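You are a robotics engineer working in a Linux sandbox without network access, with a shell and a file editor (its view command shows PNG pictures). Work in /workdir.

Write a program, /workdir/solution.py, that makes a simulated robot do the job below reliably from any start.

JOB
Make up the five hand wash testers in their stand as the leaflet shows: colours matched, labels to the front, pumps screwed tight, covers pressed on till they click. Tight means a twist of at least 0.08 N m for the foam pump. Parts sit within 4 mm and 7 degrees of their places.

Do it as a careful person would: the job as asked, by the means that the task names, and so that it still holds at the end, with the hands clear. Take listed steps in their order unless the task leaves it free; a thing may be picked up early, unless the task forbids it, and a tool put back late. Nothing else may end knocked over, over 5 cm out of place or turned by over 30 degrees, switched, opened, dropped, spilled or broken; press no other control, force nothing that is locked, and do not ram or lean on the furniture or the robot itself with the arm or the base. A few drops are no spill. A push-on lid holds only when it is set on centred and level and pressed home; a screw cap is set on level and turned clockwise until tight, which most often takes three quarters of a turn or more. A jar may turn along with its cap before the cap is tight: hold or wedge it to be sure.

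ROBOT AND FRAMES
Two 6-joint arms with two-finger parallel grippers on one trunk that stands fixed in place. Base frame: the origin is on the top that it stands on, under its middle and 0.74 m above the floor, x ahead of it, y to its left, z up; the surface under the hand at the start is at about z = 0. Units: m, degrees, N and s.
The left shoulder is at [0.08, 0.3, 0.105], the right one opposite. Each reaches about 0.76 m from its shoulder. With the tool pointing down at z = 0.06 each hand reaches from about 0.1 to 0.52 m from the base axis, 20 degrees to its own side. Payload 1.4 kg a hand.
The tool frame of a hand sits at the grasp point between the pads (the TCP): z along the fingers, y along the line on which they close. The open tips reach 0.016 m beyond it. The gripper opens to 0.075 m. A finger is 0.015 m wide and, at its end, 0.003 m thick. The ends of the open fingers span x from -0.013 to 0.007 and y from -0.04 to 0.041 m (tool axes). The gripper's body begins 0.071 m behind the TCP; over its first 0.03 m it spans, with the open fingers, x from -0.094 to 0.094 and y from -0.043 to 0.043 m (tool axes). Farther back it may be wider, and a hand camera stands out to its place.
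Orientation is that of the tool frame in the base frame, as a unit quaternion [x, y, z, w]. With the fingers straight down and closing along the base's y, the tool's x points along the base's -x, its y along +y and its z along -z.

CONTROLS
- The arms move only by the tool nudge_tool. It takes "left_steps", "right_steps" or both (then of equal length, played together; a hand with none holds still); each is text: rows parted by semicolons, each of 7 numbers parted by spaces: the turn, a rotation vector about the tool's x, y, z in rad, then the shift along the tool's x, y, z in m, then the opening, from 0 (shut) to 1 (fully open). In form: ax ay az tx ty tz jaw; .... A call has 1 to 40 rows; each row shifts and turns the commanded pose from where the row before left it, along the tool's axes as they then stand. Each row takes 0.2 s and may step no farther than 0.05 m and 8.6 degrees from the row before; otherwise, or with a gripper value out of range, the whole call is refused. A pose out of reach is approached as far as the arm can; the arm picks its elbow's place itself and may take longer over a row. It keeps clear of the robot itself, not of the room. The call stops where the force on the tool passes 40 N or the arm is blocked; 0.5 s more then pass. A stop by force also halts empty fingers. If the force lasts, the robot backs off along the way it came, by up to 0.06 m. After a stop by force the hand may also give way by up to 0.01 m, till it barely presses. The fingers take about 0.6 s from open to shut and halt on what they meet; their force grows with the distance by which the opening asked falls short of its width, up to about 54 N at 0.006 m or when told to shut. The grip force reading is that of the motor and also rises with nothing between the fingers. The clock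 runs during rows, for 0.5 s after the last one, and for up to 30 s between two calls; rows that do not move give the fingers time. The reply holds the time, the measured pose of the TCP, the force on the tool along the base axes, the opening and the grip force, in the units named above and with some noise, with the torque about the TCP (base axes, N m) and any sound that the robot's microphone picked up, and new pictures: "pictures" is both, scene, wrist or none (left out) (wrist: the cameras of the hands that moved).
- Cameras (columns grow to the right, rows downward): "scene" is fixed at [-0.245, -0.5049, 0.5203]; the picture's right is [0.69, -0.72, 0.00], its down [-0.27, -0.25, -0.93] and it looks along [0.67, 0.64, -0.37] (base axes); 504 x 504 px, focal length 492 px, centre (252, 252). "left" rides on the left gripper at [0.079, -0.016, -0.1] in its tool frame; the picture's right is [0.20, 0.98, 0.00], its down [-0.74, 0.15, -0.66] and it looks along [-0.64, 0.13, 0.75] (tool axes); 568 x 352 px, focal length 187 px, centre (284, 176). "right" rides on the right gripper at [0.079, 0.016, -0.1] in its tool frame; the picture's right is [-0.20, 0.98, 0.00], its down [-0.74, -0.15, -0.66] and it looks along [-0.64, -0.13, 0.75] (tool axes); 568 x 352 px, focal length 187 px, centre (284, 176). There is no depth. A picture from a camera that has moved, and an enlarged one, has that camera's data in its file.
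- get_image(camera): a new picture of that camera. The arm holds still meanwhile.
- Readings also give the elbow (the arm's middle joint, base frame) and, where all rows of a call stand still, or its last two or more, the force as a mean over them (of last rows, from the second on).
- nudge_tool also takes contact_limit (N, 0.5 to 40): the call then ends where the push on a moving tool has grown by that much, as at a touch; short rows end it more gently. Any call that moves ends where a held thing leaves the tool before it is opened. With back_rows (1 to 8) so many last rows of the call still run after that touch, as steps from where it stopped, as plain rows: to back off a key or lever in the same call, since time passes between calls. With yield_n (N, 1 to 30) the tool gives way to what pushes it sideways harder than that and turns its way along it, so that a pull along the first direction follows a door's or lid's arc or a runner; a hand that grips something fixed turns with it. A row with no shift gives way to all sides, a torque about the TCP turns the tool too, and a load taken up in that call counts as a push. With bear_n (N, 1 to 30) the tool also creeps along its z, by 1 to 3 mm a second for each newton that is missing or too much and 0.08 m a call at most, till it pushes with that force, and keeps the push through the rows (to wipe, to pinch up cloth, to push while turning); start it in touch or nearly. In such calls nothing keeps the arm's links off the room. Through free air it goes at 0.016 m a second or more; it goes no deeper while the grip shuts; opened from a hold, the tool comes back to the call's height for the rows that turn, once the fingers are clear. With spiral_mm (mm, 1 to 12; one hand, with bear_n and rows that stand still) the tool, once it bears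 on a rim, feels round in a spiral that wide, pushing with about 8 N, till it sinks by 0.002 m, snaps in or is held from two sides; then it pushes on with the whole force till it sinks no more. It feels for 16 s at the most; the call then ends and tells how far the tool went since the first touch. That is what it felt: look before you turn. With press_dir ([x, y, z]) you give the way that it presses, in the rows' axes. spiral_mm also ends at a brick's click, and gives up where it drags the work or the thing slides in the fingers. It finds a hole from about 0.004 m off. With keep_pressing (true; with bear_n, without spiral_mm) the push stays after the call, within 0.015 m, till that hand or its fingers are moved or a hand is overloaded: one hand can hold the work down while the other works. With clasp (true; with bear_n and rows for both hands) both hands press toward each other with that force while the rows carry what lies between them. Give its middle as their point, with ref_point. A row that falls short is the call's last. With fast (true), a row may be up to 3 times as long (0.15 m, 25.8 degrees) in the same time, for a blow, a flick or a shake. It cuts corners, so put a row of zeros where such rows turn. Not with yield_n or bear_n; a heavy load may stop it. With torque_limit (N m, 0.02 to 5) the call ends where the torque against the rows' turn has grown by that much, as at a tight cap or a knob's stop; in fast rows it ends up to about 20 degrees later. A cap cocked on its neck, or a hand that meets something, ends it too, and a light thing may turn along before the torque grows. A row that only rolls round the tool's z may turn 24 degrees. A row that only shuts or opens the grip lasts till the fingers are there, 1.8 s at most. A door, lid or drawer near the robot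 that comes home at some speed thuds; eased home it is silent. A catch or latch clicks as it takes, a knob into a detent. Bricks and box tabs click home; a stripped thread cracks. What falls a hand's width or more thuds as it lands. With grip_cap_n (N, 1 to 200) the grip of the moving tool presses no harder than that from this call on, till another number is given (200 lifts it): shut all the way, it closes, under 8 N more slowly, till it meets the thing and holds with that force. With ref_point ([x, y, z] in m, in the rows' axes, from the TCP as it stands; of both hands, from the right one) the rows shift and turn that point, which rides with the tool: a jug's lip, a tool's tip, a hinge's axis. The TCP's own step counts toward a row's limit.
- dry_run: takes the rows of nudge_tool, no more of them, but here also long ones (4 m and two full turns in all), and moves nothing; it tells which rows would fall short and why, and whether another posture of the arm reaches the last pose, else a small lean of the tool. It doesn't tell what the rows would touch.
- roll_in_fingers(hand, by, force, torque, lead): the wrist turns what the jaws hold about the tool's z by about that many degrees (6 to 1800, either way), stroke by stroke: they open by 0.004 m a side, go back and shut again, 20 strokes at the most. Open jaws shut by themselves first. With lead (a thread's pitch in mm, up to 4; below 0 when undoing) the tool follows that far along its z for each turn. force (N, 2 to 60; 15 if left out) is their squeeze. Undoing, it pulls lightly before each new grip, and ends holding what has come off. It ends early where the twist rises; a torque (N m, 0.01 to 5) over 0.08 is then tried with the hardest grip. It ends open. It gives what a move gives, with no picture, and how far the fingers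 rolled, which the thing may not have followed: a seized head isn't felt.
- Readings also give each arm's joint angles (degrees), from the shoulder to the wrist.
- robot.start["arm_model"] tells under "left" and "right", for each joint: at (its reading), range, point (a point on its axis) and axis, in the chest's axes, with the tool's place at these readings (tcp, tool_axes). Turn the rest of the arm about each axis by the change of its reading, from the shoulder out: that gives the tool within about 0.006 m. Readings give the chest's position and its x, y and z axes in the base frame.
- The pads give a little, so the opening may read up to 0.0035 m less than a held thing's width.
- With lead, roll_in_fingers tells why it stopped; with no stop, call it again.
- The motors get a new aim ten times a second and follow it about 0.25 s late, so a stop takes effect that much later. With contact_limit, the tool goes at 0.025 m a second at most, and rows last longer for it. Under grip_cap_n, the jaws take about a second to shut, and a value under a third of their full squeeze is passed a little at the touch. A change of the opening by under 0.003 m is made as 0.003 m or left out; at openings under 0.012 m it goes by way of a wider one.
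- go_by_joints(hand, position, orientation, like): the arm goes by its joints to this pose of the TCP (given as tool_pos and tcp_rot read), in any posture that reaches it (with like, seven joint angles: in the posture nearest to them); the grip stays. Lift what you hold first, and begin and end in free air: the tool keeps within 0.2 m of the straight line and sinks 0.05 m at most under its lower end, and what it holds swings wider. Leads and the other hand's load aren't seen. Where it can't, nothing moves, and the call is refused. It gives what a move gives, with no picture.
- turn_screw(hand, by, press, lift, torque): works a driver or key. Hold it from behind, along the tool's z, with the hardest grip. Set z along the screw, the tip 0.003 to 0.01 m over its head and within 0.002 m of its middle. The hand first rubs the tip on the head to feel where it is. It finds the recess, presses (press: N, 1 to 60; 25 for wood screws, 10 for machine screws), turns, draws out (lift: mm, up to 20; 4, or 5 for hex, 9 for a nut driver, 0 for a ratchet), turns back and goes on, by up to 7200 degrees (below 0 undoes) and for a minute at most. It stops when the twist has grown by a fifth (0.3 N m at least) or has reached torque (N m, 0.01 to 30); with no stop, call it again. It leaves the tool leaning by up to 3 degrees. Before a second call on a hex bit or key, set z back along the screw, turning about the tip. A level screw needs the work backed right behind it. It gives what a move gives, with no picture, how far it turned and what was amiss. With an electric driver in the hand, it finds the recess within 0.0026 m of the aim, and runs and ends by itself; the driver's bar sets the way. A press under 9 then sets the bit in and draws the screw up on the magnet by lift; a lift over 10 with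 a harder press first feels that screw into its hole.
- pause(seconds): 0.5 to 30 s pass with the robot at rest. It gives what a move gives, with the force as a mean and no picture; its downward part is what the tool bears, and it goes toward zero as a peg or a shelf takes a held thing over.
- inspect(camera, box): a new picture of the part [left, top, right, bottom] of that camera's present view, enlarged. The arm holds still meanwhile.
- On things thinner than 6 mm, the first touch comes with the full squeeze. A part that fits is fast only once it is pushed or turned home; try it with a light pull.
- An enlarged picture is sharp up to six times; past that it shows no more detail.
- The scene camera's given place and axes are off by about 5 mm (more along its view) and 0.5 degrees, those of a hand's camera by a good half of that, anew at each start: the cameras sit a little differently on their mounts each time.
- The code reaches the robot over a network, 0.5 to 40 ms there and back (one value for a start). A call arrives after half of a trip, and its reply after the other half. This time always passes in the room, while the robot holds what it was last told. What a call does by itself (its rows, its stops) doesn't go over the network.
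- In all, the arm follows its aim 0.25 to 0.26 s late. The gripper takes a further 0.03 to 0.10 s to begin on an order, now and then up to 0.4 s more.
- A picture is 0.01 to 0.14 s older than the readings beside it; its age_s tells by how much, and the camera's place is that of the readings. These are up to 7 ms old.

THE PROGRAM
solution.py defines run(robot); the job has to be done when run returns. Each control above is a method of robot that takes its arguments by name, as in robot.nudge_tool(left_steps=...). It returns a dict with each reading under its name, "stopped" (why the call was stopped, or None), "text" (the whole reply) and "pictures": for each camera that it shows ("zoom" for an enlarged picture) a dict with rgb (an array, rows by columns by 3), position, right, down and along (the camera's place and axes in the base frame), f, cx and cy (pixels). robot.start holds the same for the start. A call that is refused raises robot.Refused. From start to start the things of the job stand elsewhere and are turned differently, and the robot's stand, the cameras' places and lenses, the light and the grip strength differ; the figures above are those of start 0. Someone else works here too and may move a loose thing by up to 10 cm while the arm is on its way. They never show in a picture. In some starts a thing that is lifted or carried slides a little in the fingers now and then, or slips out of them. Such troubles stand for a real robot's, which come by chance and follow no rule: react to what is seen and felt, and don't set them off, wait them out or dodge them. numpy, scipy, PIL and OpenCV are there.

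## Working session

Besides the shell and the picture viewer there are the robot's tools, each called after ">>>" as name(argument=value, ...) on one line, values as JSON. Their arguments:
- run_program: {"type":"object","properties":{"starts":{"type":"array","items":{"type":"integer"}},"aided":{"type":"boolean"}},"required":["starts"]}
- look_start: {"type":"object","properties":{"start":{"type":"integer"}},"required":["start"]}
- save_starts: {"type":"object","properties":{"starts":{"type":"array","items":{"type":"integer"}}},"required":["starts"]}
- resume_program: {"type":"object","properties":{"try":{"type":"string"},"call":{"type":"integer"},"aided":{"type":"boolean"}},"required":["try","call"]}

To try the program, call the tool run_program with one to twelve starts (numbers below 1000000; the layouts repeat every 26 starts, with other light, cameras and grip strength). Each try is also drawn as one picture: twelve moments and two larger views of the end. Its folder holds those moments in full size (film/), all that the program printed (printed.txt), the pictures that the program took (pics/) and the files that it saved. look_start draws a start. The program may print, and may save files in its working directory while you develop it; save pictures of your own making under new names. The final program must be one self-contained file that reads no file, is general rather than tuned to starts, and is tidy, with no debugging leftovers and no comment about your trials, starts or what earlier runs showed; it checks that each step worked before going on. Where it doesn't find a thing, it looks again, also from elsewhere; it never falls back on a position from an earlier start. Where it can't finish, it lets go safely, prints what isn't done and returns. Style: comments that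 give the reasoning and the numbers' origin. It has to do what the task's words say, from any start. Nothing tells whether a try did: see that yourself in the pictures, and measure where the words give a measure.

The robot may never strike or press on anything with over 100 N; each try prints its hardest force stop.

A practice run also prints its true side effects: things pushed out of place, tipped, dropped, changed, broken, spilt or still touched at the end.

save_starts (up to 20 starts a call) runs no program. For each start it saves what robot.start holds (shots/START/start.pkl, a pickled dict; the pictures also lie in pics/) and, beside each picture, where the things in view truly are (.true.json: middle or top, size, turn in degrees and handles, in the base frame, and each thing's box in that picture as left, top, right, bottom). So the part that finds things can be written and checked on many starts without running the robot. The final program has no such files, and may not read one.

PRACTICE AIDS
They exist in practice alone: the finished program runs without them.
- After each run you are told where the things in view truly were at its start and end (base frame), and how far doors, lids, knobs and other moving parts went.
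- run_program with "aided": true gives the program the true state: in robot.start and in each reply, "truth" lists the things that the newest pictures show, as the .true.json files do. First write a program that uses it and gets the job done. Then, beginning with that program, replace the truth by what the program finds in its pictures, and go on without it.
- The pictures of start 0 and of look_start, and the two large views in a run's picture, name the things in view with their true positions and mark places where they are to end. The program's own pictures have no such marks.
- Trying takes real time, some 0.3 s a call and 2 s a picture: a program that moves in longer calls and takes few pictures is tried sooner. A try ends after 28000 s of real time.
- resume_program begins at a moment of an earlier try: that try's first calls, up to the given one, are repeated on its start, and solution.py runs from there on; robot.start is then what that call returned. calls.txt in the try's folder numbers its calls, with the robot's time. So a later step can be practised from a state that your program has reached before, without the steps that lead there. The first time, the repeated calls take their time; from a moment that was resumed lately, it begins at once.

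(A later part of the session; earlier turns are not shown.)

```bash
cd /workdir && cat src/80_plan.py src/90_handle.py
```

```text
# ---------------------------------------------------------------- planning

FAR = 0.03    # clearances over this make no difference
HOVER, APPROACH, SPARE_OPENING = 18 * MM, 60 * MM, 15 * MM
SCREW_OPENING, PRESS_OPENING = 44 * MM, 12 * MM
STOPOVER = 4.0    # what a new grip is worth; a finger that passes a thing by 4 mm costs about 1.3
Carry = namedtuple("Carry", "cost arm grasp width")
POLE = Thing(Shape([turned(None, (0, 55), (90, 55)), turned(None, (90, 40), (600, 40))]), np.eye(4))
ARM_BASE = Shape([block(None, (-45, 40), (-105, 105), (0, 22)), turned(None, (0, 52), (150, 52))])


def clearances(balls, things):
    """For each set of balls (sets, balls, 4): how near it comes to the top and to each thing."""
    points, radius = balls[..., :3].reshape(-1, 3), balls[..., 3].ravel()
    low, high = points.min(0) - radius.max() - FAR, points.max(0) + radius.max() + FAR
    columns = [(points[:, 2] - radius).reshape(len(balls), -1).min(1)]
    for thing in things:
        least, middle = np.full(len(points), FAR), place(thing.frame, thing.shape.middle)
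        if size(middle - np.clip(middle, low, high)) < thing.shape.radius:
            local = place(inverse(thing.frame), points)
            near = np.flatnonzero(np.maximum(thing.shape.low - local, local - thing.shape.high).max(1) < FAR + radius)
            for solid in thing.shape.solids:
                least[near] = np.minimum(least[near], solid.distance(local[near]) - radius[near])
        columns.append(least.reshape(len(balls), -1).min(1))
    return np.minimum(np.array(columns).T, FAR)


def crowding(clearance, wanted):
    return ((np.maximum(wanted - clearance, 0) / wanted) ** 2).sum(-1)


def eased(arm, T, most_deg=60):
    """The readings for a pose, leant outward as little as the wrist's range demands; None if that fails."""
    outward = unit((T[:3, 3] - arm.chain.points[0]) * (1, 1, 0))
    q = arm.solve(np.array([moved(T, np.r_[0, 0, 0, np.cross(outward, UP) * a * DEG]) for a in range(0, most_deg + 1, 3)]))
    q[:, 5] = np.clip(q[:, 5], arm.chain.low[5] + 4 * DEG, arm.chain.high[5] - 4 * DEG)
    good = arm.chain.room(q) > 3 * DEG
    return q[good.argmax()] if good.any() else None


class Planner:
    """Chooses arms, grasps and ways that are in reach and keep clear of things."""

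    def __init__(self, world):
        self.world = world
        self.fixed = [POLE] + [Thing(ARM_BASE, pose(arm.chain.points[0] * (1, 1, 0))) for arm in world.arms]
        self.surroundings = []

    def fence_in(self):
        """Presumes a wall, the leaflet and other goods just beyond the things of the job.

        They are not searched for, so the hand keeps out of these spaces as far as the job lets it.
        """
        world = self.world
        spots = np.array([thing.frame[:3, 3] for thing in world.known()]) / MM
        wall = max(spots[:, 1].max() + 50, 420)
        self.surroundings = [Thing(Shape([block(None, (-300, 900), (wall, wall + 200), (0, 900))]), np.eye(4))]
        if world.rack.found:
            corners = place(world.rack.frame, RACK.corners) / MM
            foot, right = corners[:, 0].max() + 15, corners[:, 1].min() - 15
            left = min([wall] + [y - 35 for x, y, _ in spots if x > foot and y > 200])
            foot = max([foot] + [x + 20 for x, y, _ in spots if right < y < left])
            board = Shape([block(None, (0, 200), (-700, left), (0, 450))])
            self.surroundings += [Thing(board, pose((foot * MM, 0, 0), rot((0, 25 * DEG, 0)))),
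                                  Thing(Shape([block(None, (270, 700), (-700, right), (0, 85))]), np.eye(4)),
                                  Thing(Shape([block(None, (150, 700), (-700, -470), (0, 450))]), np.eye(4))]

    def obstacles(self, but):
        return [thing for thing in self.world.known() if thing not in but] + self.fixed

    def rise(self, part, frame):
        """How far a part at this frame has to go straight up to be free of what it sits in."""
        heights = np.arange(0, 0.12, 2 * MM)
        column = np.c_[frame[:3, 3] + heights[:, None] * UP, 0 * heights][:, None]
        inside = clearances(column, self.obstacles([part]))[:, 1:].min(1) < 0
        return heights[inside].max(initial=0) + HOVER

    def rate(self, arm, tools, opening, but, rise=0.0):
        """The cost of working at each tool pose, with the way in and the way up; infinite if it can't be done."""
        shape, tools = tools.shape[:-2], tools.reshape(-1, 4, 4)
        cost, opening = np.full(len(tools), np.inf), np.broadcast_to(opening, shape).ravel()
        # Things rest on level ground, so the pads close about level, and from above.
        chosen = np.flatnonzero((np.abs(tools[:, 2, 1]) < 0.13) & (tools[:, 2, 2] < -0.25))
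        tools = tools[chosen]
        q = arm.solve(np.array([tools, backed(tools, APPROACH / 3), backed(tools, APPROACH), shifted(tools, UP * rise)]))
        room = arm.chain.room(q).min(0, initial=np.inf)
        reached = room > 2.5 * DEG
        if reached.any():
            chosen, tilt = chosen[reached], np.arccos(-tools[reached, 2, 2].clip(-1, 1))
            balls = np.concatenate([arm.balls(each[reached], opening[chosen]) for each in q], 1)
            hard, soft = clearances(balls, self.obstacles(but)), clearances(balls, self.surroundings)[:, 1:]
            cost[chosen] = (np.where(hard.min(1) > 0.5 * MM, 3 * crowding(hard, 12 * MM), np.inf) + crowding(soft, 12 * MM)
                            + crowding(room[reached, None], 12 * DEG) + (tilt / (45 * DEG)) ** 2)
        return cost.reshape(shape)

    def rate_grasps(self, arm, part, frames, grasps, widths):
        """Costs by frame, spin and grasp, of holding the part at each of the frames."""
        spun = frames[:, None] @ part.kind.spins
        opening = np.minimum(widths + SPARE_OPENING, FULL_OPENING)
        return self.rate(arm, spun[:, :, None] @ grasps, opening, [part], self.rise(part, frames[0]))

    def stopovers(self, part):
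        """Frames at which a part can be put down on free spots, to take a new grip."""
        spots = TOP[::7][(TOP[::7, 0] > 0.12) & (TOP[::7, 0] < 0.42) & (np.abs(TOP[::7, 1]) < 0.36)]
        balls = np.c_[spots + UP * 0.02, np.full(len(spots), 0.06)][:, None]
        crowd = crowding(clearances(balls, self.obstacles([part]) + self.surroundings)[:, 1:], FAR)
        chosen = []
        # One spot well within each arm's reach, and one within both arms'.
        for middle in ((0.28, 0.25), (0.28, -0.25), (0.2, 0)):
            chosen.append(spots[np.argmin(crowd + 5 * np.linalg.norm(spots[:, :2] - middle, axis=1))])
        postures = [rest[None] if part.kind.round and lean_of(rest) < 0.1 else yaws(rest, 30) for rest in part.kind.stops]
        return np.concatenate([shifted(np.concatenate(postures), spot) for spot in chosen])

    def costs(self, part, frames):
        """By frame, arm, spin and grasp: the cost of holding the part there."""
        kind = part.kind
        return np.stack([self.rate_grasps(arm, part, frames, kind.grasps, kind.widths) for arm in self.world.arms], 1)

    def detours(self, part, at_goal):
        """Stopovers, the cost of each grasp at each of them, and the cost of getting on from there."""
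        frames = self.stopovers(part)
        there = self.costs(part, frames).min(2)
        onward = at_goal
        for _ in range(2):
            to_go = STOPOVER + (there + onward).min((1, 2))
            onward = np.minimum(at_goal, (there + to_go[:, None, None]).min(0))
        return frames, to_go, onward

    def carry(self, part):
        """The best way to take hold of a part so as to bring it to its goal, by stopovers if need be."""
        taking, onward = self.costs(part, part.frame[None])[0], self.costs(part, part.goal[None])[0].min(1)
        if (taking + onward[:, None]).min() > STOPOVER:
            onward = self.detours(part, onward)[2]
        cost = taking + onward[:, None]
        a, s, g = np.unravel_index(cost.argmin(), cost.shape)
        return Carry(cost.min(), self.world.arms[a], part.kind.spins[s] @ part.kind.grasps[g], part.kind.widths[g])

    def destination(self, arm, onward=True):
        """Where to take the held part as it really lies in the hand: whether to its goal, and the frame there.

        The place that it came from is the last resort, and the first if it is not to go onward.
        """
        part, grasp = arm.held, inverse(arm.held.state)[None]

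        def rate(frames):
            return self.rate_grasps(arm, part, frames, grasp, arm.width)[..., 0]

        ends, cost = part.goal[None], rate(part.goal[None]) + (0 if onward else np.inf)
        if cost.min() > STOPOVER:
            frames, to_go, _ = self.detours(part, self.costs(part, part.goal[None])[0].min(1))
            ends = np.concatenate([ends, [part.origin], frames])
            cost = np.concatenate([cost, rate(ends[1:2]) + 50 * onward, rate(frames) + np.minimum(to_go, 100)[:, None]])
        if np.isinf(cost.min()):
            raise Trouble(f"the {part.name} can't be put down as it lies in the hand")
        end, s = np.unravel_index(cost.argmin(), cost.shape)
        return end == 0, ends[end] @ part.kind.spins[s]

    def sweep(self, pump):
        """The arm, and the hand's poses in the pump's frame, for the best long clockwise stroke."""
        kind, best = pump.kind, (np.inf, None, None)
        grasps = kind.spins[:, None] @ kind.grasps
        for arm in self.world.arms:
            worst = cost = self.rate(arm, pump.goal @ grasps, SCREW_OPENING, [pump])
            for steps in range(1, 12):
                worst = np.maximum(worst, np.roll(cost, -steps, 0))
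                s, g = np.unravel_index(worst.argmin(), worst.shape)
                stroke = grasps[(s + np.arange(steps, -1, -1)) % len(grasps), g]
                best = min(best, (worst.min() + 25 / steps, arm, stroke), key=lambda triple: triple[0])
        if best[1] is None:
            raise Trouble(f"no hand can turn the {pump.name}")
        return best[1:]

    def push(self, cover):
        """The arm, and the hand's pose in the cover's frame, that has the fingertips on its top."""
        tips = np.array([tool_pose(UP * COVER.high[2], 0, tilt * DEG) @ pose(-TIPS) for tilt in range(-30, 31, 10)])
        tips = (cover.kind.spins[:, None] @ tips).reshape(-1, 4, 4)
        cost = np.array([self.rate(arm, cover.goal @ tips, PRESS_OPENING, [cover]) for arm in self.world.arms])
        if np.isinf(cost.min()):
            raise Trouble(f"no hand can press the {cover.name}")
        a, k = np.unravel_index(cost.argmin(), cost.shape)
        return self.world.arms[a], tips[k]

    def hemmed_in(self, arm):
        return clearances(arm.balls(arm.q[None], arm.width), self.obstacles([])).min() < 15 * MM

    def route(self, arm, goal):
        """Readings that lead to the goal readings: straight, or over two raised corners."""
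        ends = arm.forward(np.array([arm.q, goal]))
        ways = [[goal]]
        for height in (0.13, 0.17, 0.21, 0.25, 0.3):
            corners = [eased(arm, shifted(T, UP * max(height - T[2, 3], 0))) if height > T[2, 3] else q
                       for T, q in zip(ends, (arm.q, goal))]
            if all(corner is not None for corner in corners):
                ways.append(corners + [goal])
                # Drawn in toward the shoulder half way, the hand passes inside what stands far out.
                T = arm.forward(sum(corners) / 2)
                inner = eased(arm, shifted(T, (arm.chain.points[0] - T[:3, 3]) * (0.25, 0.25, 0)))
                if inner is not None:
                    ways.append([corners[0], inner, corners[1], goal])
        other = next(a for a in self.world.arms if a is not arm)
        things = self.obstacles([arm.held]) + other.body
        best = (np.inf, None, None)
        for way in ways:
            q = arm.rows(np.array([arm.q] + way), 0.4)
            balls, lean = arm.balls(q, arm.width), 0
            if arm.held:
                frames = arm.forward(q) @ arm.held.state
                balls = np.concatenate([balls, carried(frames, np.c_[arm.held.shape.corners, 0 * arm.held.shape.corners[:, 0]])], 1)
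                lean = np.arccos(np.clip(frames[:, 2, 2], -1, 1)).max() * (arm.held.kind is BOTTLES)
            hard, soft = clearances(balls, things), clearances(balls, self.surroundings)[:, 1:]
            # No way can be clearer than its own ends.
            deepest = (hard - np.minimum(np.minimum(hard[0], hard[-1]), 0)).min()
            cost = (3 * crowding(hard, 0.025).sum() + crowding(soft, 0.025).sum() / 2 + 0.1 * len(q)
                    + (lean / (20 * DEG)) ** 2 + 1e4 * max(-deepest, 0) / FAR)
            best = min(best, (cost, deepest, way), key=lambda triple: triple[0])
        if best[1] < -3 * MM:
            raise Trouble(f"the {arm.side} arm has no clear way")
        return best[2]
# ---------------------------------------------------------------- taking and putting

class Handler(Surveyor):
    """Carries parts about, and looks before and after each step."""

    def look(self, arm, wanted=None):
        """Corrects the belief by a hand's whole picture, which also shows whether things have been moved."""
        self.world.allow_for_touches(wanted)
        picture = self.world.shoot(arm)
        self.world.follow_up(picture, self.world.fit(picture), wanted)

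    def examine(self, arm, part):
        """Corrects the belief by close views of a part, and tells how much of its outline they show.

        The hand's camera looks almost along the part and judges its height badly; the scene camera
        sees it from the side.
        """
        world, belief = self.world, self.belief
        world.allow_for_touches()
        frames = [part.frame] + [part.goal] * (size(gap(part.frame, part.goal)[:3]) < 0.1)
        focus = np.vstack([place(T, part.shape.corners) for T in frames])
        pictures = world.shoot(arm, focus), world.shoot(None, focus)
        if part is not arm.held:
            return share_met(world.fit(*pictures)[part])
        # A held part can slide along the pads and swing between them: it has, if that fits clearly better.
        saved, best = belief.save(), (-1, None)
        for amount, discount in ((0.5, 1), (4, 0.85), (12, 0.75)):
            belief.doubt(part, np.array([1, 0.2, 1]) * amount, np.array([0.4, 1.6, 0.4]) * amount, arm.frame @ pose(PAD))
            best = max(best, (discount * share_met(world.fit(*pictures)[part]), belief.save()), key=lambda pair: pair[0])
            belief.restore(saved)
            if best[0] > (0.65 if amount < 1 else 0.35):
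                break
        belief.restore(best[1])
        return best[0]

    def take(self, part, carry):
        arm, part.origin = carry.arm, part.frame
        arm.opening = min(carry.width + SPARE_OPENING, FULL_OPENING)
        self.travel(arm, arm.solve(backed(part.frame @ carry.grasp, APPROACH)))
        for distance in (APPROACH / 3, 0):
            self.look(arm, part)
            change = gap(part.origin @ carry.grasp, part.frame @ carry.grasp)
            if not part.found or size(change[:3]) > 6 * MM or size(change[3:]) > 8 * DEG:
                raise Trouble(f"the {part.name} is not as it was")
            arm.line(backed(part.frame @ carry.grasp, distance), 0.5)
        self.look(arm)
        arm.settle(part.frame @ carry.grasp, 1.5 * MM, PAD)
        rise = self.planner.rise(part, part.frame)
        arm.jaws(0, part.kind.squeeze)
        if abs(arm.width - carry.width) > 4 * MM:
            part.found = False
            raise Trouble(f"the fingers did not close on the {part.name}")
        self.belief.attach(part, arm)
        arm.held, arm.sounds = part, ""
        self.belief.doubt(part, (0.7, 1.5, 0.3), (1, 1, 3), arm.frame @ pose(PAD))
        arm.line(shifted(arm.frame, UP * rise), 0.4, free=False)
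        self.examine(arm, part)

    def hold_at(self, arm, frame, height):
        """The hand's pose that has the held part at a height over the frame."""
        return shifted(frame @ inverse(arm.held.state), UP * height)

    def deliver(self, arm, onward=True):
        """Takes the held part to its seat, or to a stopover on the way there."""
        part = arm.held
        home, frame = self.planner.destination(arm, onward)
        spin, rise = inverse(part.goal) @ frame, self.planner.rise(part, frame)
        self.travel(arm, arm.solve(self.hold_at(arm, frame, rise)))
        self.look(arm)
        self.examine(arm, part)
        if home:
            return self.insert(arm, spin)
        arm.settle(self.hold_at(arm, frame, rise), 2.5 * MM)
        arm.line(self.hold_at(arm, frame, 0), 0.3, free=False)
        self.let_go(arm, None)
        self.world.lay(part, frame, 2, 4)
        self.look(arm, part)

    def insert(self, arm, spin):
        part = arm.held
        for _ in range(4):
            if all(self.pass_gate(arm, spin, *gate) for gate in part.kind.gates):
                part.fast = "snap" in arm.sounds
                self.let_go(arm, part.base)
                self.measure(arm, part, part.state[2, 3] - part.seat[2, 3])
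                return
            arm.line(shifted(arm.frame, UP * (part.kind.gates[0, 0] + 5 * MM - gap(part.goal, part.frame)[2])), 0.3, free=False)
        raise Trouble(f"the {part.name} does not go in")

    def pass_gate(self, arm, spin, height, tolerance):
        """Lines the held part up at a height over its seat. False if it is caught higher up."""
        part = arm.held
        for attempt in range(6):
            arm.line(self.hold_at(arm, part.goal @ spin, height), 0.25, free=height == part.kind.gates[0, 0])
            self.examine(arm, part)
            miss = gap(part.goal @ spin, part.frame)
            if miss[2] > height + 5 * MM:
                return False
            # The joints move in jerks of a millimetre or so: what is nearly good will do after some tries.
            if size(miss[:2]) + 0.02 * size(miss[3:]) < tolerance + attempt * 0.25 * MM:
                break
        return True

    def let_go(self, arm, parent):
        part, arm.held = arm.held, None
        self.belief.attach(part, parent)
        arm.jaws(min(arm.width + SPARE_OPENING, FULL_OPENING))
        arm.line(backed(arm.frame, APPROACH), 0.5, free=False)

    def measure(self, arm, part, guess):
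        """How high a part stands over its seat. It counts as lost if it is not seen there."""
        self.belief.put(part, shifted(part.goal, UP * guess), part.base)
        self.belief.doubt(part, (0.6, 0.6, 3), (2, 2, 0) if part.kind.round else (0.7, 0.7, 1.5))
        if self.examine(arm, part) < 0.25:
            self.world.lose(part)
            raise Trouble(f"the {part.name} is not in its place")
        return gap(part.goal, part.frame)[2]
```

```bash
cd /workdir && cat src/95_job.py dev/full.py dev/log.py dev/r2.py dev/r1.py dev/build.py dev/ed.py
```

```text
# ---------------------------------------------------------------- the job

THREAD = 6 * MM    # how far a pump sinks from where its thread takes, in about two turns
TIGHT = 0.12    # N m as read: the 0.08 asked for, and the reading's noise; a free pump reads 0.06 at most


class Job(Handler):

    def screw(self, pump):
        """Turns the pump clockwise, stroke by stroke, until the pads twice slip on its collar.

        They slip at 0.011 N m for each newton of squeeze, so 20 N tightens well and spares the thread.
        """
        arm, stroke = self.planner.sweep(pump)
        height, squeeze, tight = gap(pump.goal, pump.frame)[2], 20, False

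        def poses():
            return shifted(pump.goal @ stroke, UP * np.clip(height, 0, THREAD))

        arm.opening = SCREW_OPENING
        self.travel(arm, arm.solve(backed(poses()[0], APPROACH)))
        self.look(arm)
        arm.line(poses()[0], 0.5)
        self.look(arm)
        for _ in range(4 + 100 // len(stroke)):
            first = max(len(stroke) - 4, 0) if tight else 0
            path = arm.solve(poses())
            here = np.abs(path - arm.q).sum(1).argmin()
            if here > first:
                arm.follow(path[first:here][::-1])
            arm.settle(poses()[first], 2 * MM, PAD)
            was_tight, tight = tight, self.twist(arm, path[first + 1:], squeeze) > TIGHT
            height = self.measure(arm, pump, height)
            if tight and was_tight:
                pump.fast = height < 2 * MM
                break
            if height < 0.5 * MM and not tight:
                squeeze = min(squeeze + 4, 36)
        arm.line(backed(arm.frame, APPROACH), 0.5)

    def twist(self, arm, path, squeeze):
        """One stroke with the fingers shut. Tells the twist at its end."""
        arm.jaws(0, squeeze)
        try:
            arm.follow(path, free=False)
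        except Stopped as stop:
            # Pads that slip on the collar can be taken for a part that leaves the hand.
            if "left the tool" not in str(stop):
                raise
        twist = arm.reading("ft_torque")[2]
        arm.jaws(SCREW_OPENING)
        return twist

    def press(self, cover):
        """Presses on the cover's top, harder step by step, until it is heard to click."""
        arm, tips = self.planner.push(cover)
        arm.opening = PRESS_OPENING
        self.travel(arm, arm.solve(backed(cover.goal @ tips, APPROACH / 2)))
        self.look(arm)
        arm.line(shifted(cover.goal @ tips, UP * 8 * MM), 0.4)
        self.look(arm)
        arm.settle(shifted(cover.goal @ tips, UP * 8 * MM), 1.2 * MM, TIPS)
        touch = arm.solve(shifted(cover.goal @ tips, UP * 2 * MM)) + arm.sag
        per_newton = -arm.chain.screws(arm.angles, place(arm.frame, TIPS) - arm.shift)[2] / STIFFNESS
        arm.sounds = ""
        for force in range(5, 41, 5):
            aim = touch + force * per_newton
            arm.send(np.array([(arm.aim + aim) / 2, aim, aim, aim]))
            if "snap" in arm.sounds:
                cover.fast = True
                break
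        arm.send(np.linspace(arm.aim, touch, 4)[1:])
        arm.line(backed(arm.frame, APPROACH / 2), 0.5, free=False)
        self.measure(arm, cover, 0)

    def advance(self, parts):
        """Does the next step for one of the parts: fastens one that is on its base, or moves the easiest."""
        for part in parts:
            if part.placed:
                part.turns += 1
                return self.screw(part) if part.kind is PUMPS else self.press(part)
        carry, part = min(((self.planner.carry(part), part) for part in parts), key=lambda pair: pair[0].cost + pair[1].turns)
        part.turns += 1
        if np.isinf(carry.cost):
            raise Trouble(f"no hand can bring the {part.name} to its place")
        self.take(part, carry)
        self.deliver(carry.arm)

    def recover(self, arm):
        """Gets a hand empty and into free air after a step has gone wrong."""
        if arm.held:
            part, arm.held = arm.held, None
            arm.jaws(0)
            if arm.empty:
                self.world.lose(part)
            else:
                arm.held = part
                arm.line(shifted(arm.frame, UP * self.planner.rise(part, part.frame)), 0.4, free=False)
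                self.deliver(arm, onward=False)
        if self.planner.hemmed_in(arm):
            arm.jaws(max(arm.opening, min(arm.width + SPARE_OPENING, FULL_OPENING)))
            arm.line(backed(arm.frame, APPROACH), 0.4, free=False)

    def done(self, part):
        return part.placed and (part.fast or part.kind is BOTTLES)

    def work_through(self, parts):
        """Works until these parts are done or given up. True if that came about without a mishap."""
        while True:
            self.look_round()
            waiting = [part for part in parts if part.found and not self.done(part) and part.turns < 8
                       and (part.kind is BOTTLES or self.done(part.base))]
            if not waiting:
                return
            self.advance(waiting)

    def work(self):
        world = self.world
        self.first_survey()
        for _ in range(30):
            try:
                for arm in self.arms:
                    self.recover(arm)
                for parts in (world.bottles, world.pumps, world.covers):
                    self.work_through(parts)
                return
            except (Trouble, world.robot.Refused) as trouble:
                print(trouble)

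    def finish(self):
        """Lets go, takes the hands away and tells what is not done."""
        for arm in self.arms:
            try:
                if arm.held:
                    self.let_go(arm, None)
                self.park(arm)
            except (Trouble, self.world.robot.Refused) as trouble:
                print(trouble)
        undone = [part.name for part in self.world.parts if not self.done(part)]
        print("Not done: " + ", ".join(undone) if undone else "All five testers are made up.")


def run(robot):
    job = Job(robot)
    job.work()
    job.finish()
import traceback
NM={'bottle':'tester bottle','pump':'foam pump','cover':'pump cover'}
def instrument(robot,trace):
    def note(*a): trace.append(f'{robot.t:5.0f}s c{robot.n()} '+' '.join(map(str,a)))
    def tr(part):
        T=[t for t in (robot.truth or []) if t['name']==NM[part.kind.name]]
        if not T: return ''
        c=place(part.frame,part.shape.middle); t=min(T,key=lambda t:size(np.array(t['centre'])-c)); return f"true-est {mm(t['centre']-c)} z{t['centre'][2]} yaw{t['yaw']} tilt{t['tilt']}"
    def wrap_(cls,name,before=None,after=None):
        f=getattr(cls,name)
        def g(s,*a,**k):
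            if before: before(s,*a,**k)
            try: r=f(s,*a,**k)
            except Trouble as e:
                if not hasattr(e,'told'): e.told=1; note('!!',name,e)
                raise
            if after: after(s,r,*a,**k)
            return r
        setattr(cls,name,g)
    def tilt(T): return round(math.degrees(math.acos(min(1,-T[2,2]))))
    wrap_(Job,'advance',before=lambda s,parts: robot.checkpoint(s))
    wrap_(Handler,'take',lambda s,p,c: note('TAKE',p.name,c.arm.side,f'cost {c.cost:.1f} tilt {tilt(p.frame@c.grasp)} lean {lean_of(p.frame)/DEG:.0f} facing {p.facing:.1f}',mm(p.frame[:3,3]),tr(p)),
          lambda s,r,p,c: note('  held',mm(c.arm.width),'share',robot.share,mmdeg(gap(inverse(c.grasp)@pose(p.kind.grip),p.state@pose(p.kind.grip))),tr(p)))
    wrap_(Planner,'destination',after=lambda s,r,arm,*c,**k: note('  to','home' if r[0] else ('stopover',mm(r[1][:3,3]),round(lean_of(r[1])/DEG)),'tilt',tilt(r[1]@inverse(arm.held.state))))
    def gate0(s,arm,*a): robot.mark=robot.n()
    wrap_(Handler,'pass_gate',gate0,lambda s,r,arm,spin,h,tol: note('  gate',mm(h),'OK' if r else 'CAUGHT','n',(robot.n()-robot.mark)//3,mmdeg(gap(arm.held.goal@spin,arm.held.frame)),tr(arm.held)))
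    wrap_(Handler,'measure',after=lambda s,r,arm,p,g: note('  measure',p.name,r if r is None else mm(r),'share',robot.share,'twist',getattr(robot,'twist',None),tr(p)))
    wrap_(Job,'screw',lambda s,p: note('SCREW',p.name),lambda s,r,p: note('  fast',p.fast))
    wrap_(Job,'press',lambda s,p: note('PRESS',p.name),lambda s,r,p: note('  fast',p.fast,'force',robot.peak))
    def lr0(s): robot.lr=(robot.n(),[p.name for p in s.world.things if not p.found],[(p.colour,round(p.facing,1)) for p in s.world.bottles if p.facing<1.5],[p for p in s.world.parts if not p.found])
    wrap_(Surveyor,'look_round',lr0,lambda s,r: robot.n()>robot.lr[0] and note('LOOKED ROUND from',*robot.lr[:3],[(p.name,p.found,mm(p.frame[:3,3]),round(lean_of(p.frame)/DEG),tr(p)) for p in robot.lr[3]]))
    def ex0(s,arm,p): robot.st=p.state
    def ex1(s,r,arm,p):
        robot.share=round(float(r),2); g=gap(robot.st@pose(p.kind.grip),p.state@pose(p.kind.grip))
        if p is arm.held and (size(g[:3])>2.5*MM or size(g[3:])>4*DEG or r<.35): note('    slid',mmdeg(g),'share',robot.share,tr(p))
    wrap_(Handler,'examine',ex0,ex1)
    seen=[]
    def shot(s,r,*a):
        hands=[arm.frame[:3,3] for arm in s.arms]
        for t in robot.truth or []:
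            c=np.array(t['centre']); old=[x for x in seen if x[0]==t['name']]
            if min([size(x[1]-c) for x in old]+[1])>.004:
                seen.append((t['name'],c))
                if robot.n()>22 and min(size(h-c) for h in hands)>.075 and not (RESUME and len(robot.calls)<12): note('  TRUE NEW',t['name'],mm(c),t['yaw'],t.get('tilt'))
    wrap_(World,'shoot',after=shot)
    def fu0(s,pic,sup,w): robot.was={p:(p.found,p.frame) for p in s.parts}
    def fu1(s,r,pic,sup,w):
        for p,(f,T) in robot.was.items():
            if f!=p.found or size(gap(T,p.frame)[:3])>2*MM: note('  MOVED',p.name,p.found,mmdeg(gap(T,p.frame)),sup.get(p),tr(p))
    wrap_(World,'follow_up',fu0,fu1)
    wrap_(World,'turn_about',lambda s,t: robot.n()>24 and t.facing>.3 and note('  FLIP',t.name,t.facing))
    def sent(s,r,aims,**k):
        if s.opening==0: robot.twist=s.reading('ft_torque')[2]
        if s.opening==PRESS_OPENING and s.reading('contact_force')[2]>3: robot.peak=s.reading('contact_force')[2]
        h=[l for l in s.reply['text'].splitlines() if l.startswith('heard')]
        if h: note('  ',h)
    robot.peak=0; wrap_(Arm,'send',after=sent)
    robot.moves=[]
    def f0(s,path,pace=1.0,free=True): robot.f=(s.side,s.q.copy(),np.array(path[-1]),s.sag.copy(),free,pace,bool(s.held))
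    wrap_(Arm,'follow',f0,lambda s,r,*a,**k: robot.moves.append(robot.f+(s.q.copy(),)))
    return note
def run(robot):
    robot=Logged(robot); trace=[]; note=instrument(robot,trace); t0=time.process_time(); w0=time.time()
    try:
        if RESUME: J=robot.resume(RESUME); J.first_survey=lambda:None
        else: J=Job(robot)
        try: J.work(); J.finish()
        finally: J.__dict__.pop('first_survey',None)
    except Exception:
        trace.append(traceback.format_exc()); print(traceback.format_exc(limit=-2)[-500:])
    finally:
        robot.dump(); robot.save('trace.txt','\n'.join(trace).encode()+b'\n'); robot.save('moves.pkl',pickle.dumps(robot.moves)); robot.trace=trace; print('cpu %.0f wall %.0f'%(time.process_time()-t0,time.time()-w0))
import pickle,time
RESUME=None
class Logged:
    """practice only: records every call"""
    def __init__(s,robot):
        s.r=robot; s.start=robot.start; s.Refused=robot.Refused; s.calls=[]; s.truth=robot.start.get('truth'); s.t=0
    def __getattr__(s,name):
        def call(**kw):
            if name=='nudge_tool': kw.setdefault('pictures','none')
            try: r=getattr(s.r,name)(**kw)
            except s.Refused as e: s.calls.append((name,kw,str(e))); raise
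            s.t=r.get('time',s.t)
            if r.get('truth'): s.truth=r['truth']
            q=dict(r); q['pictures']={c:dict(p,rgb=cv2.imencode('.png',np.ascontiguousarray(p['rgb']),[cv2.IMWRITE_PNG_COMPRESSION,1])[1]) for c,p in r.get('pictures',{}).items()}
            s.calls.append((name,kw,q)); return r
        return call
    def dump(s): pickle.dump((s.start,s.calls,RESUME),open('log.pkl','wb'))
    def checkpoint(s,S):
        G={id(v):k for k,v in globals().items() if isinstance(v,(type,Shape,Kind,Thing))}
        class P(pickle.Pickler):
            def persistent_id(_,o): return 'robot' if o is s else G.get(id(o))
        with open(f'ck{len(s.calls)+s.base}.pkl','wb') as f: fs=S.__dict__.pop('first_survey',None); P(f).dump(S)
    base=0
    def n(s): return len(s.calls)+s.base
    def save(s,name,data): open(name,"wb").write(data)
    def resume(s,path):
        s.base=int(path.split('/ck')[-1][:-4]); return load_checkpoint(path,s)
def load_checkpoint(path,robot):
    class U(pickle.Unpickler):
        def persistent_load(_,k): return robot if k=='robot' else globals()[k]
    return U(open(path,'rb')).load()
def mm(v,k=MM): return np.round(np.array(v,float)/k,1).tolist()
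def mmdeg(g): return ' '.join(f'{v/MM:.1f}' for v in g[:3])+' / '+' '.join(f'{v/DEG:.1f}' for v in g[3:])
# replay a run through the current src + dev file; keeps pictures with overlays
exec(open('/workdir/dev/rp.py').read())
import traceback
exec(open('/workdir/dev/log.py').read()); Logged=lambda r:r
for f in sys.argv[2].split(','): exec(compile(open(f).read(),f,'exec'))
R=Replay(sys.argv[1]); R.dump=R.checkpoint=R.save=lambda *a:None; RESUME=R.resumed; R.base=int(RESUME.split('/ck')[-1][:-4]) if RESUME else 0; R.n=lambda:R.k+R.base; R.resume=lambda p:load_checkpoint(p,R)
if 'CK' in os.environ: RESUME=sys.argv[1]+'/ck'+os.environ['CK']+'.pkl'; R.k=int(os.environ['CK'])-R.base
class Calls:
    def __len__(s): return R.k
    def __getitem__(s,i): return CALLS[i]
SHOTS=[]; SC=int(os.environ.get("SC",1))
_fit=World.fit
def fit(self,*ps):
    r=_fit(self,*ps); globals()['W']=self
    for i,p in enumerate(ps):
        k=R.n()-len(ps)+1+i
        if not WANT or k in WANT: SHOTS.append((k,draw(p,self.known(),self.known(),SC))); PICS[k]=p
    return r
PICS={}; WANT=[int(v) for v in os.environ.get('WANT','').split()]
_shoot=World.shoot
def shoot(*a):
    if WANT and R.n()>=max(WANT): raise End()
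    return _shoot(*a)
World.shoot=shoot
World.fit=fit
try: run(R)
except End: print('end of log')
except Exception as e:
    traceback.print_exc(limit=-2); tb=e.__traceback__
    while tb.tb_next: tb=tb.tb_next
    L=tb.tb_frame.f_locals
def show(ks=None,cols=3,w=None):
    d=dict(SHOTS); tile([d[k] if w is None else cv2.resize(d[k],None,fx=w/d[k].shape[0],fy=w/d[k].shape[0],interpolation=cv2.INTER_AREA) for k in ks or sorted(d)],cols)
if len(sys.argv)>3: exec(sys.argv[3])
exec(open('/workdir/dev/rp.py').read())
from lay import truth
ims=[]
_tp=World.try_places; LOG=[]
def tp(self,thing,*a,**k):
    r=_tp(self,thing,*a,**k); LOG.append(f"{thing.name[0]}{thing.name.split()[-1][0]}{'' if r[1] is None or lean_of(r[1])<.5 else 'L'}:{r[0]:.2f}"); return r
World.try_places=tp
for d in sys.argv[1:]:
    R=Replay(d); S=Surveyor(R); W=S.world; t=time.time(); LOG.clear(); st=S.first_survey()
    print(d,'%.0fs'%(time.time()-t),compare(W,truth(int(d.split('start')[1])%26))); print('   ',*LOG)
    ims+=[draw(p,W.known(),W.known()) for p in st]
if len(sys.argv)==2: tile(ims,3)
# python3 dev/build.py [extra files...] [path/ckN.pkl]: src/*.py (+ dev files for practice) -> solution.py
import glob,sys,os
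parts=[open(f).read().strip('\n') if f.endswith('.py') else f'RESUME={os.path.abspath(f)!r}' for f in sorted(glob.glob('/workdir/src/*.py'))+sys.argv[1:]]
open('/workdir/solution.py','w').write('\n\n\n'.join(parts)+'\n')
def sub(f,a,b,n=1):
    f='/workdir/src/'+f if '/' not in f else f
    s=open(f).read(); assert s.count(a)>=1,(f,a); open(f,'w').write(s.replace(a,b) if n==0 else s.replace(a,b,n))
def cut(f,a,b,new):
    f='/workdir/src/'+f if '/' not in f else f
    s=open(f).read(); i=s.index(a); j=s.index(b,i+1) if b else len(s); open(f,'w').write(s[:i]+new+s[j:])
```

```bash
cd /workdir && cat dev/rp.py dev/lay.py dev/stop.py && ls runs | tr '\n' ' ' && du -sh runs && df -h . | tail -1 && nproc && free -g | head -2
```

```text
# offline replay helpers
import pickle,sys,glob,time,os
os.environ["OPENBLAS_NUM_THREADS"]="1"
for f in sorted(glob.glob('/workdir/src/*.py')): exec(compile(open(f).read(),f,'exec'))
np.set_printoptions(precision=2,suppress=True,linewidth=170)
class End(BaseException): pass
class Replay:
    class Refused(Exception): pass
    def __init__(s,d):
        s.d=d; s.start,s.calls,s.resumed=(pickle.load(open(d+'/log.pkl','rb'))+(None,))[:3]; s.k=0; F=iter(sorted((f for f in glob.glob(d+'/pics/*.png') if '/000_' not in f),key=lambda f:int(f.split('/')[-1].split('_')[0])))
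        s.files={k+1:{c:next(F,None) for c in sorted(r['pictures'])} for k,(n,kw,r) in enumerate(s.calls) if not isinstance(r,str)}; s.truth=s.start.get('truth'); s.t=0
    def __getattr__(s,name):
        def call(**kw):
            while s.k<len(s.calls) and s.calls[s.k][0]!=name: print('   (skip',s.k+1,s.calls[s.k][0],'wanted',name,')'); s.k+=1
            if s.k>=len(s.calls): raise End()
            n,k0,r=s.calls[s.k]; s.k+=1
            if isinstance(r,str): raise s.Refused(r)
            r=dict(r); s.t=r.get('time',s.t); s.truth=r.get('truth') or s.truth
            r['pictures']={c:dict(p,rgb=cv2.imdecode(p['rgb'],1) if 'rgb' in p else cv2.imread(s.files[s.k][c])[:,:,::-1]) for c,p in r['pictures'].items()}
            return r
        return call
def draw(p,things,blockers,sc=1):
    im=cv2.resize((255*(np.clip(p.rgb,0,255)/255)**.7).astype(np.uint8)[:,:,::-1],None,fx=sc,fy=sc,interpolation=cv2.INTER_CUBIC).copy()
    for o in things:
        for look,X,n in outline(p,o,blockers+p.screens,spacing=5/sc):
            for u in p.project(X)[0]: cv2.circle(im,tuple(np.round(((u+.5)*sc-.5)*16).astype(int)),10,(255,255,0),-1,16,4)
    return im
def tile(ims,cols,out='/workdir/dev/m.png'):
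    h=max(i.shape[0] for i in ims);w=max(i.shape[1] for i in ims); ims=[np.pad(i,((0,h-i.shape[0]),(0,w-i.shape[1]),(0,0))) for i in ims]
    ims+=[0*ims[0]]*(-len(ims)%cols); cv2.imwrite(out,np.vstack([np.hstack(ims[k:k+cols]) for k in range(0,len(ims),cols)]))
NAMES={'bottle':'tester bottle','pump':'foam pump','cover':'pump cover','stand':'tester stand'}
def compare(W,truth):
    # errors after the best planar alignment
    rows=[]
    for t in W.known():
        nm=NAMES.get(t.name.split()[-1]); c=place(t.frame,t.shape.middle); T=[x for x in truth if x['name']==nm]
        if T: x=min(T,key=lambda x:size(x['centre']-c)); rows.append((t,c,np.array(x['centre']),x))
    if len(rows)<3: return 'too few'
    A=np.array([r[1] for r in rows]);B=np.array([r[2] for r in rows]); w=np.ones(len(A))
    for it in range(6):
        x=np.linalg.lstsq(np.vstack([np.c_[w,0*w,-A[:,1]*w],np.c_[0*w,w,A[:,0]*w]]),np.r_[(B-A)[:,0]*w,(B-A)[:,1]*w],rcond=None)[0]
        e=B-A-np.c_[x[0]-x[2]*A[:,1],x[1]+x[2]*A[:,0],0*w]; d=np.linalg.norm(e,axis=1)/MM; w=1/(1+(d/3)**2)
    bad=[f'{r[0].name}:{dd:.0f}mm' for r,dd in zip(rows,d) if dd>4]
    bad+=[f'{r[0].name}:yaw{wrap(yaw_of(r[0].frame)+x[2]-r[3]["yaw"]*DEG)/DEG:.0f}' for r in rows if r[0].shape in(BOTTLE,STAND) and abs(wrap(yaw_of(r[0].frame)+x[2]-r[3]['yaw']*DEG))>4*DEG]
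    return f'gauge {x[0]/MM:.0f},{x[1]/MM:.0f},{x[2]/DEG:.1f} median {np.median(d):.1f} bad {bad} missing {[t.name for t in W.things if not t.found]}'
import json,glob,numpy as np
def truth(i):
    T={}
    for c in ['scene','left','right']:
        for t in json.load(open(f'/workdir/shots/{i}/pics/000_{c}.true.json'))['things']:
            T[(t['name'],tuple(t['centre']))]=t
    return list(T.values())
if __name__=='__main__':
  for i in range(28):
    T=truth(i)
    print('--',i)
    for n in sorted(set(t['name'] for t in T)):
        print('  ',n,' '.join(f"({t['centre'][0]:.3f},{t['centre'][1]:.3f},{t['centre'][2]:.3f},{t['yaw']:.0f}{',T%d'%t['tilt'] if t['tilt'] else ''})" for t in T if t['name']==n), set(tuple(t['size']) for t in T if t['name']==n))
_f2=World.fit
def f2(self,picture,*a,**k):
    r=_f2(self,picture,*a,**k); PICS[R.k]=picture
    if R.k>=int(os.environ['STOP']): raise End()
    return r
PICS={}; World.fit=f2
002_start1 004_start6 005_start5 006_start3 006_start6 006_start9 007_start0 008_start0 009_start8 010_start3 011_start3 012_start3 013_start0 013_start23 013_start6 014_start0 014_start13 014_start23 014_start25 014_start6 015_start15 016_start15 017_start15 018_start15 019_start15 020_start15 021_start15 021_start22 022_start22 023_start15 023_start22 1.6G	runs
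/dev/vda        252G  3.0G   79G   4% /
2
               total        used        free      shared  buff/cache   available
Mem:               3           0           3           0           0           3
```

```bash
cd /workdir && python3 dev/r1.py runs/023_start15 2>&1 | tail -5 | cut -c1-1500
```

```text
runs/023_start15 99s too few
    ss:0.05 pb:0.26 yb:0.33 gb:0.29 bb:0.31 ob:0.40 pc:0.22 yc:0.28 gc:0.20 bc:0.21 oc:0.40 pp:0.24 yp:0.32 gp:0.26 bp:0.38 op:0.31 ss:0.05 pb:0.26 pbL:0.14 pbL:0.14 yb:0.33 ybL:0.22 ybL:0.22 gb:0.29 gbL:0.14 gbL:0.16 bb:0.31 bbL:0.17 bbL:0.19 ob:0.40 obL:0.28 obL:0.24 pc:0.22 pcL:0.26 yc:0.28 ycL:0.24 gc:0.20 gcL:0.22 bc:0.21 bcL:0.15 oc:0.40 ocL:0.37 pp:0.24 ppL:0.31 yp:0.32 ypL:0.35 gp:0.26 gpL:0.25 bp:0.38 bpL:0.21 op:0.31 opL:0.27 ss:0.05 pb:0.26 pbL:0.14 pbL:0.14 yb:0.33 ybL:0.22 ybL:0.22 gb:0.29 gbL:0.14 gbL:0.16 bb:0.31 bbL:0.17 bbL:0.19 ob:0.40 obL:0.28 obL:0.24 pc:0.22 pcL:0.26 yc:0.28 ycL:0.24 gc:0.20 gcL:0.22 bc:0.21 bcL:0.15 oc:0.40 ocL:0.37 pp:0.24 ppL:0.31 yp:0.32 ypL:0.35 gp:0.26 gpL:0.25 bp:0.38 bpL:0.21 op:0.31 opL:0.27 ss:0.05
```

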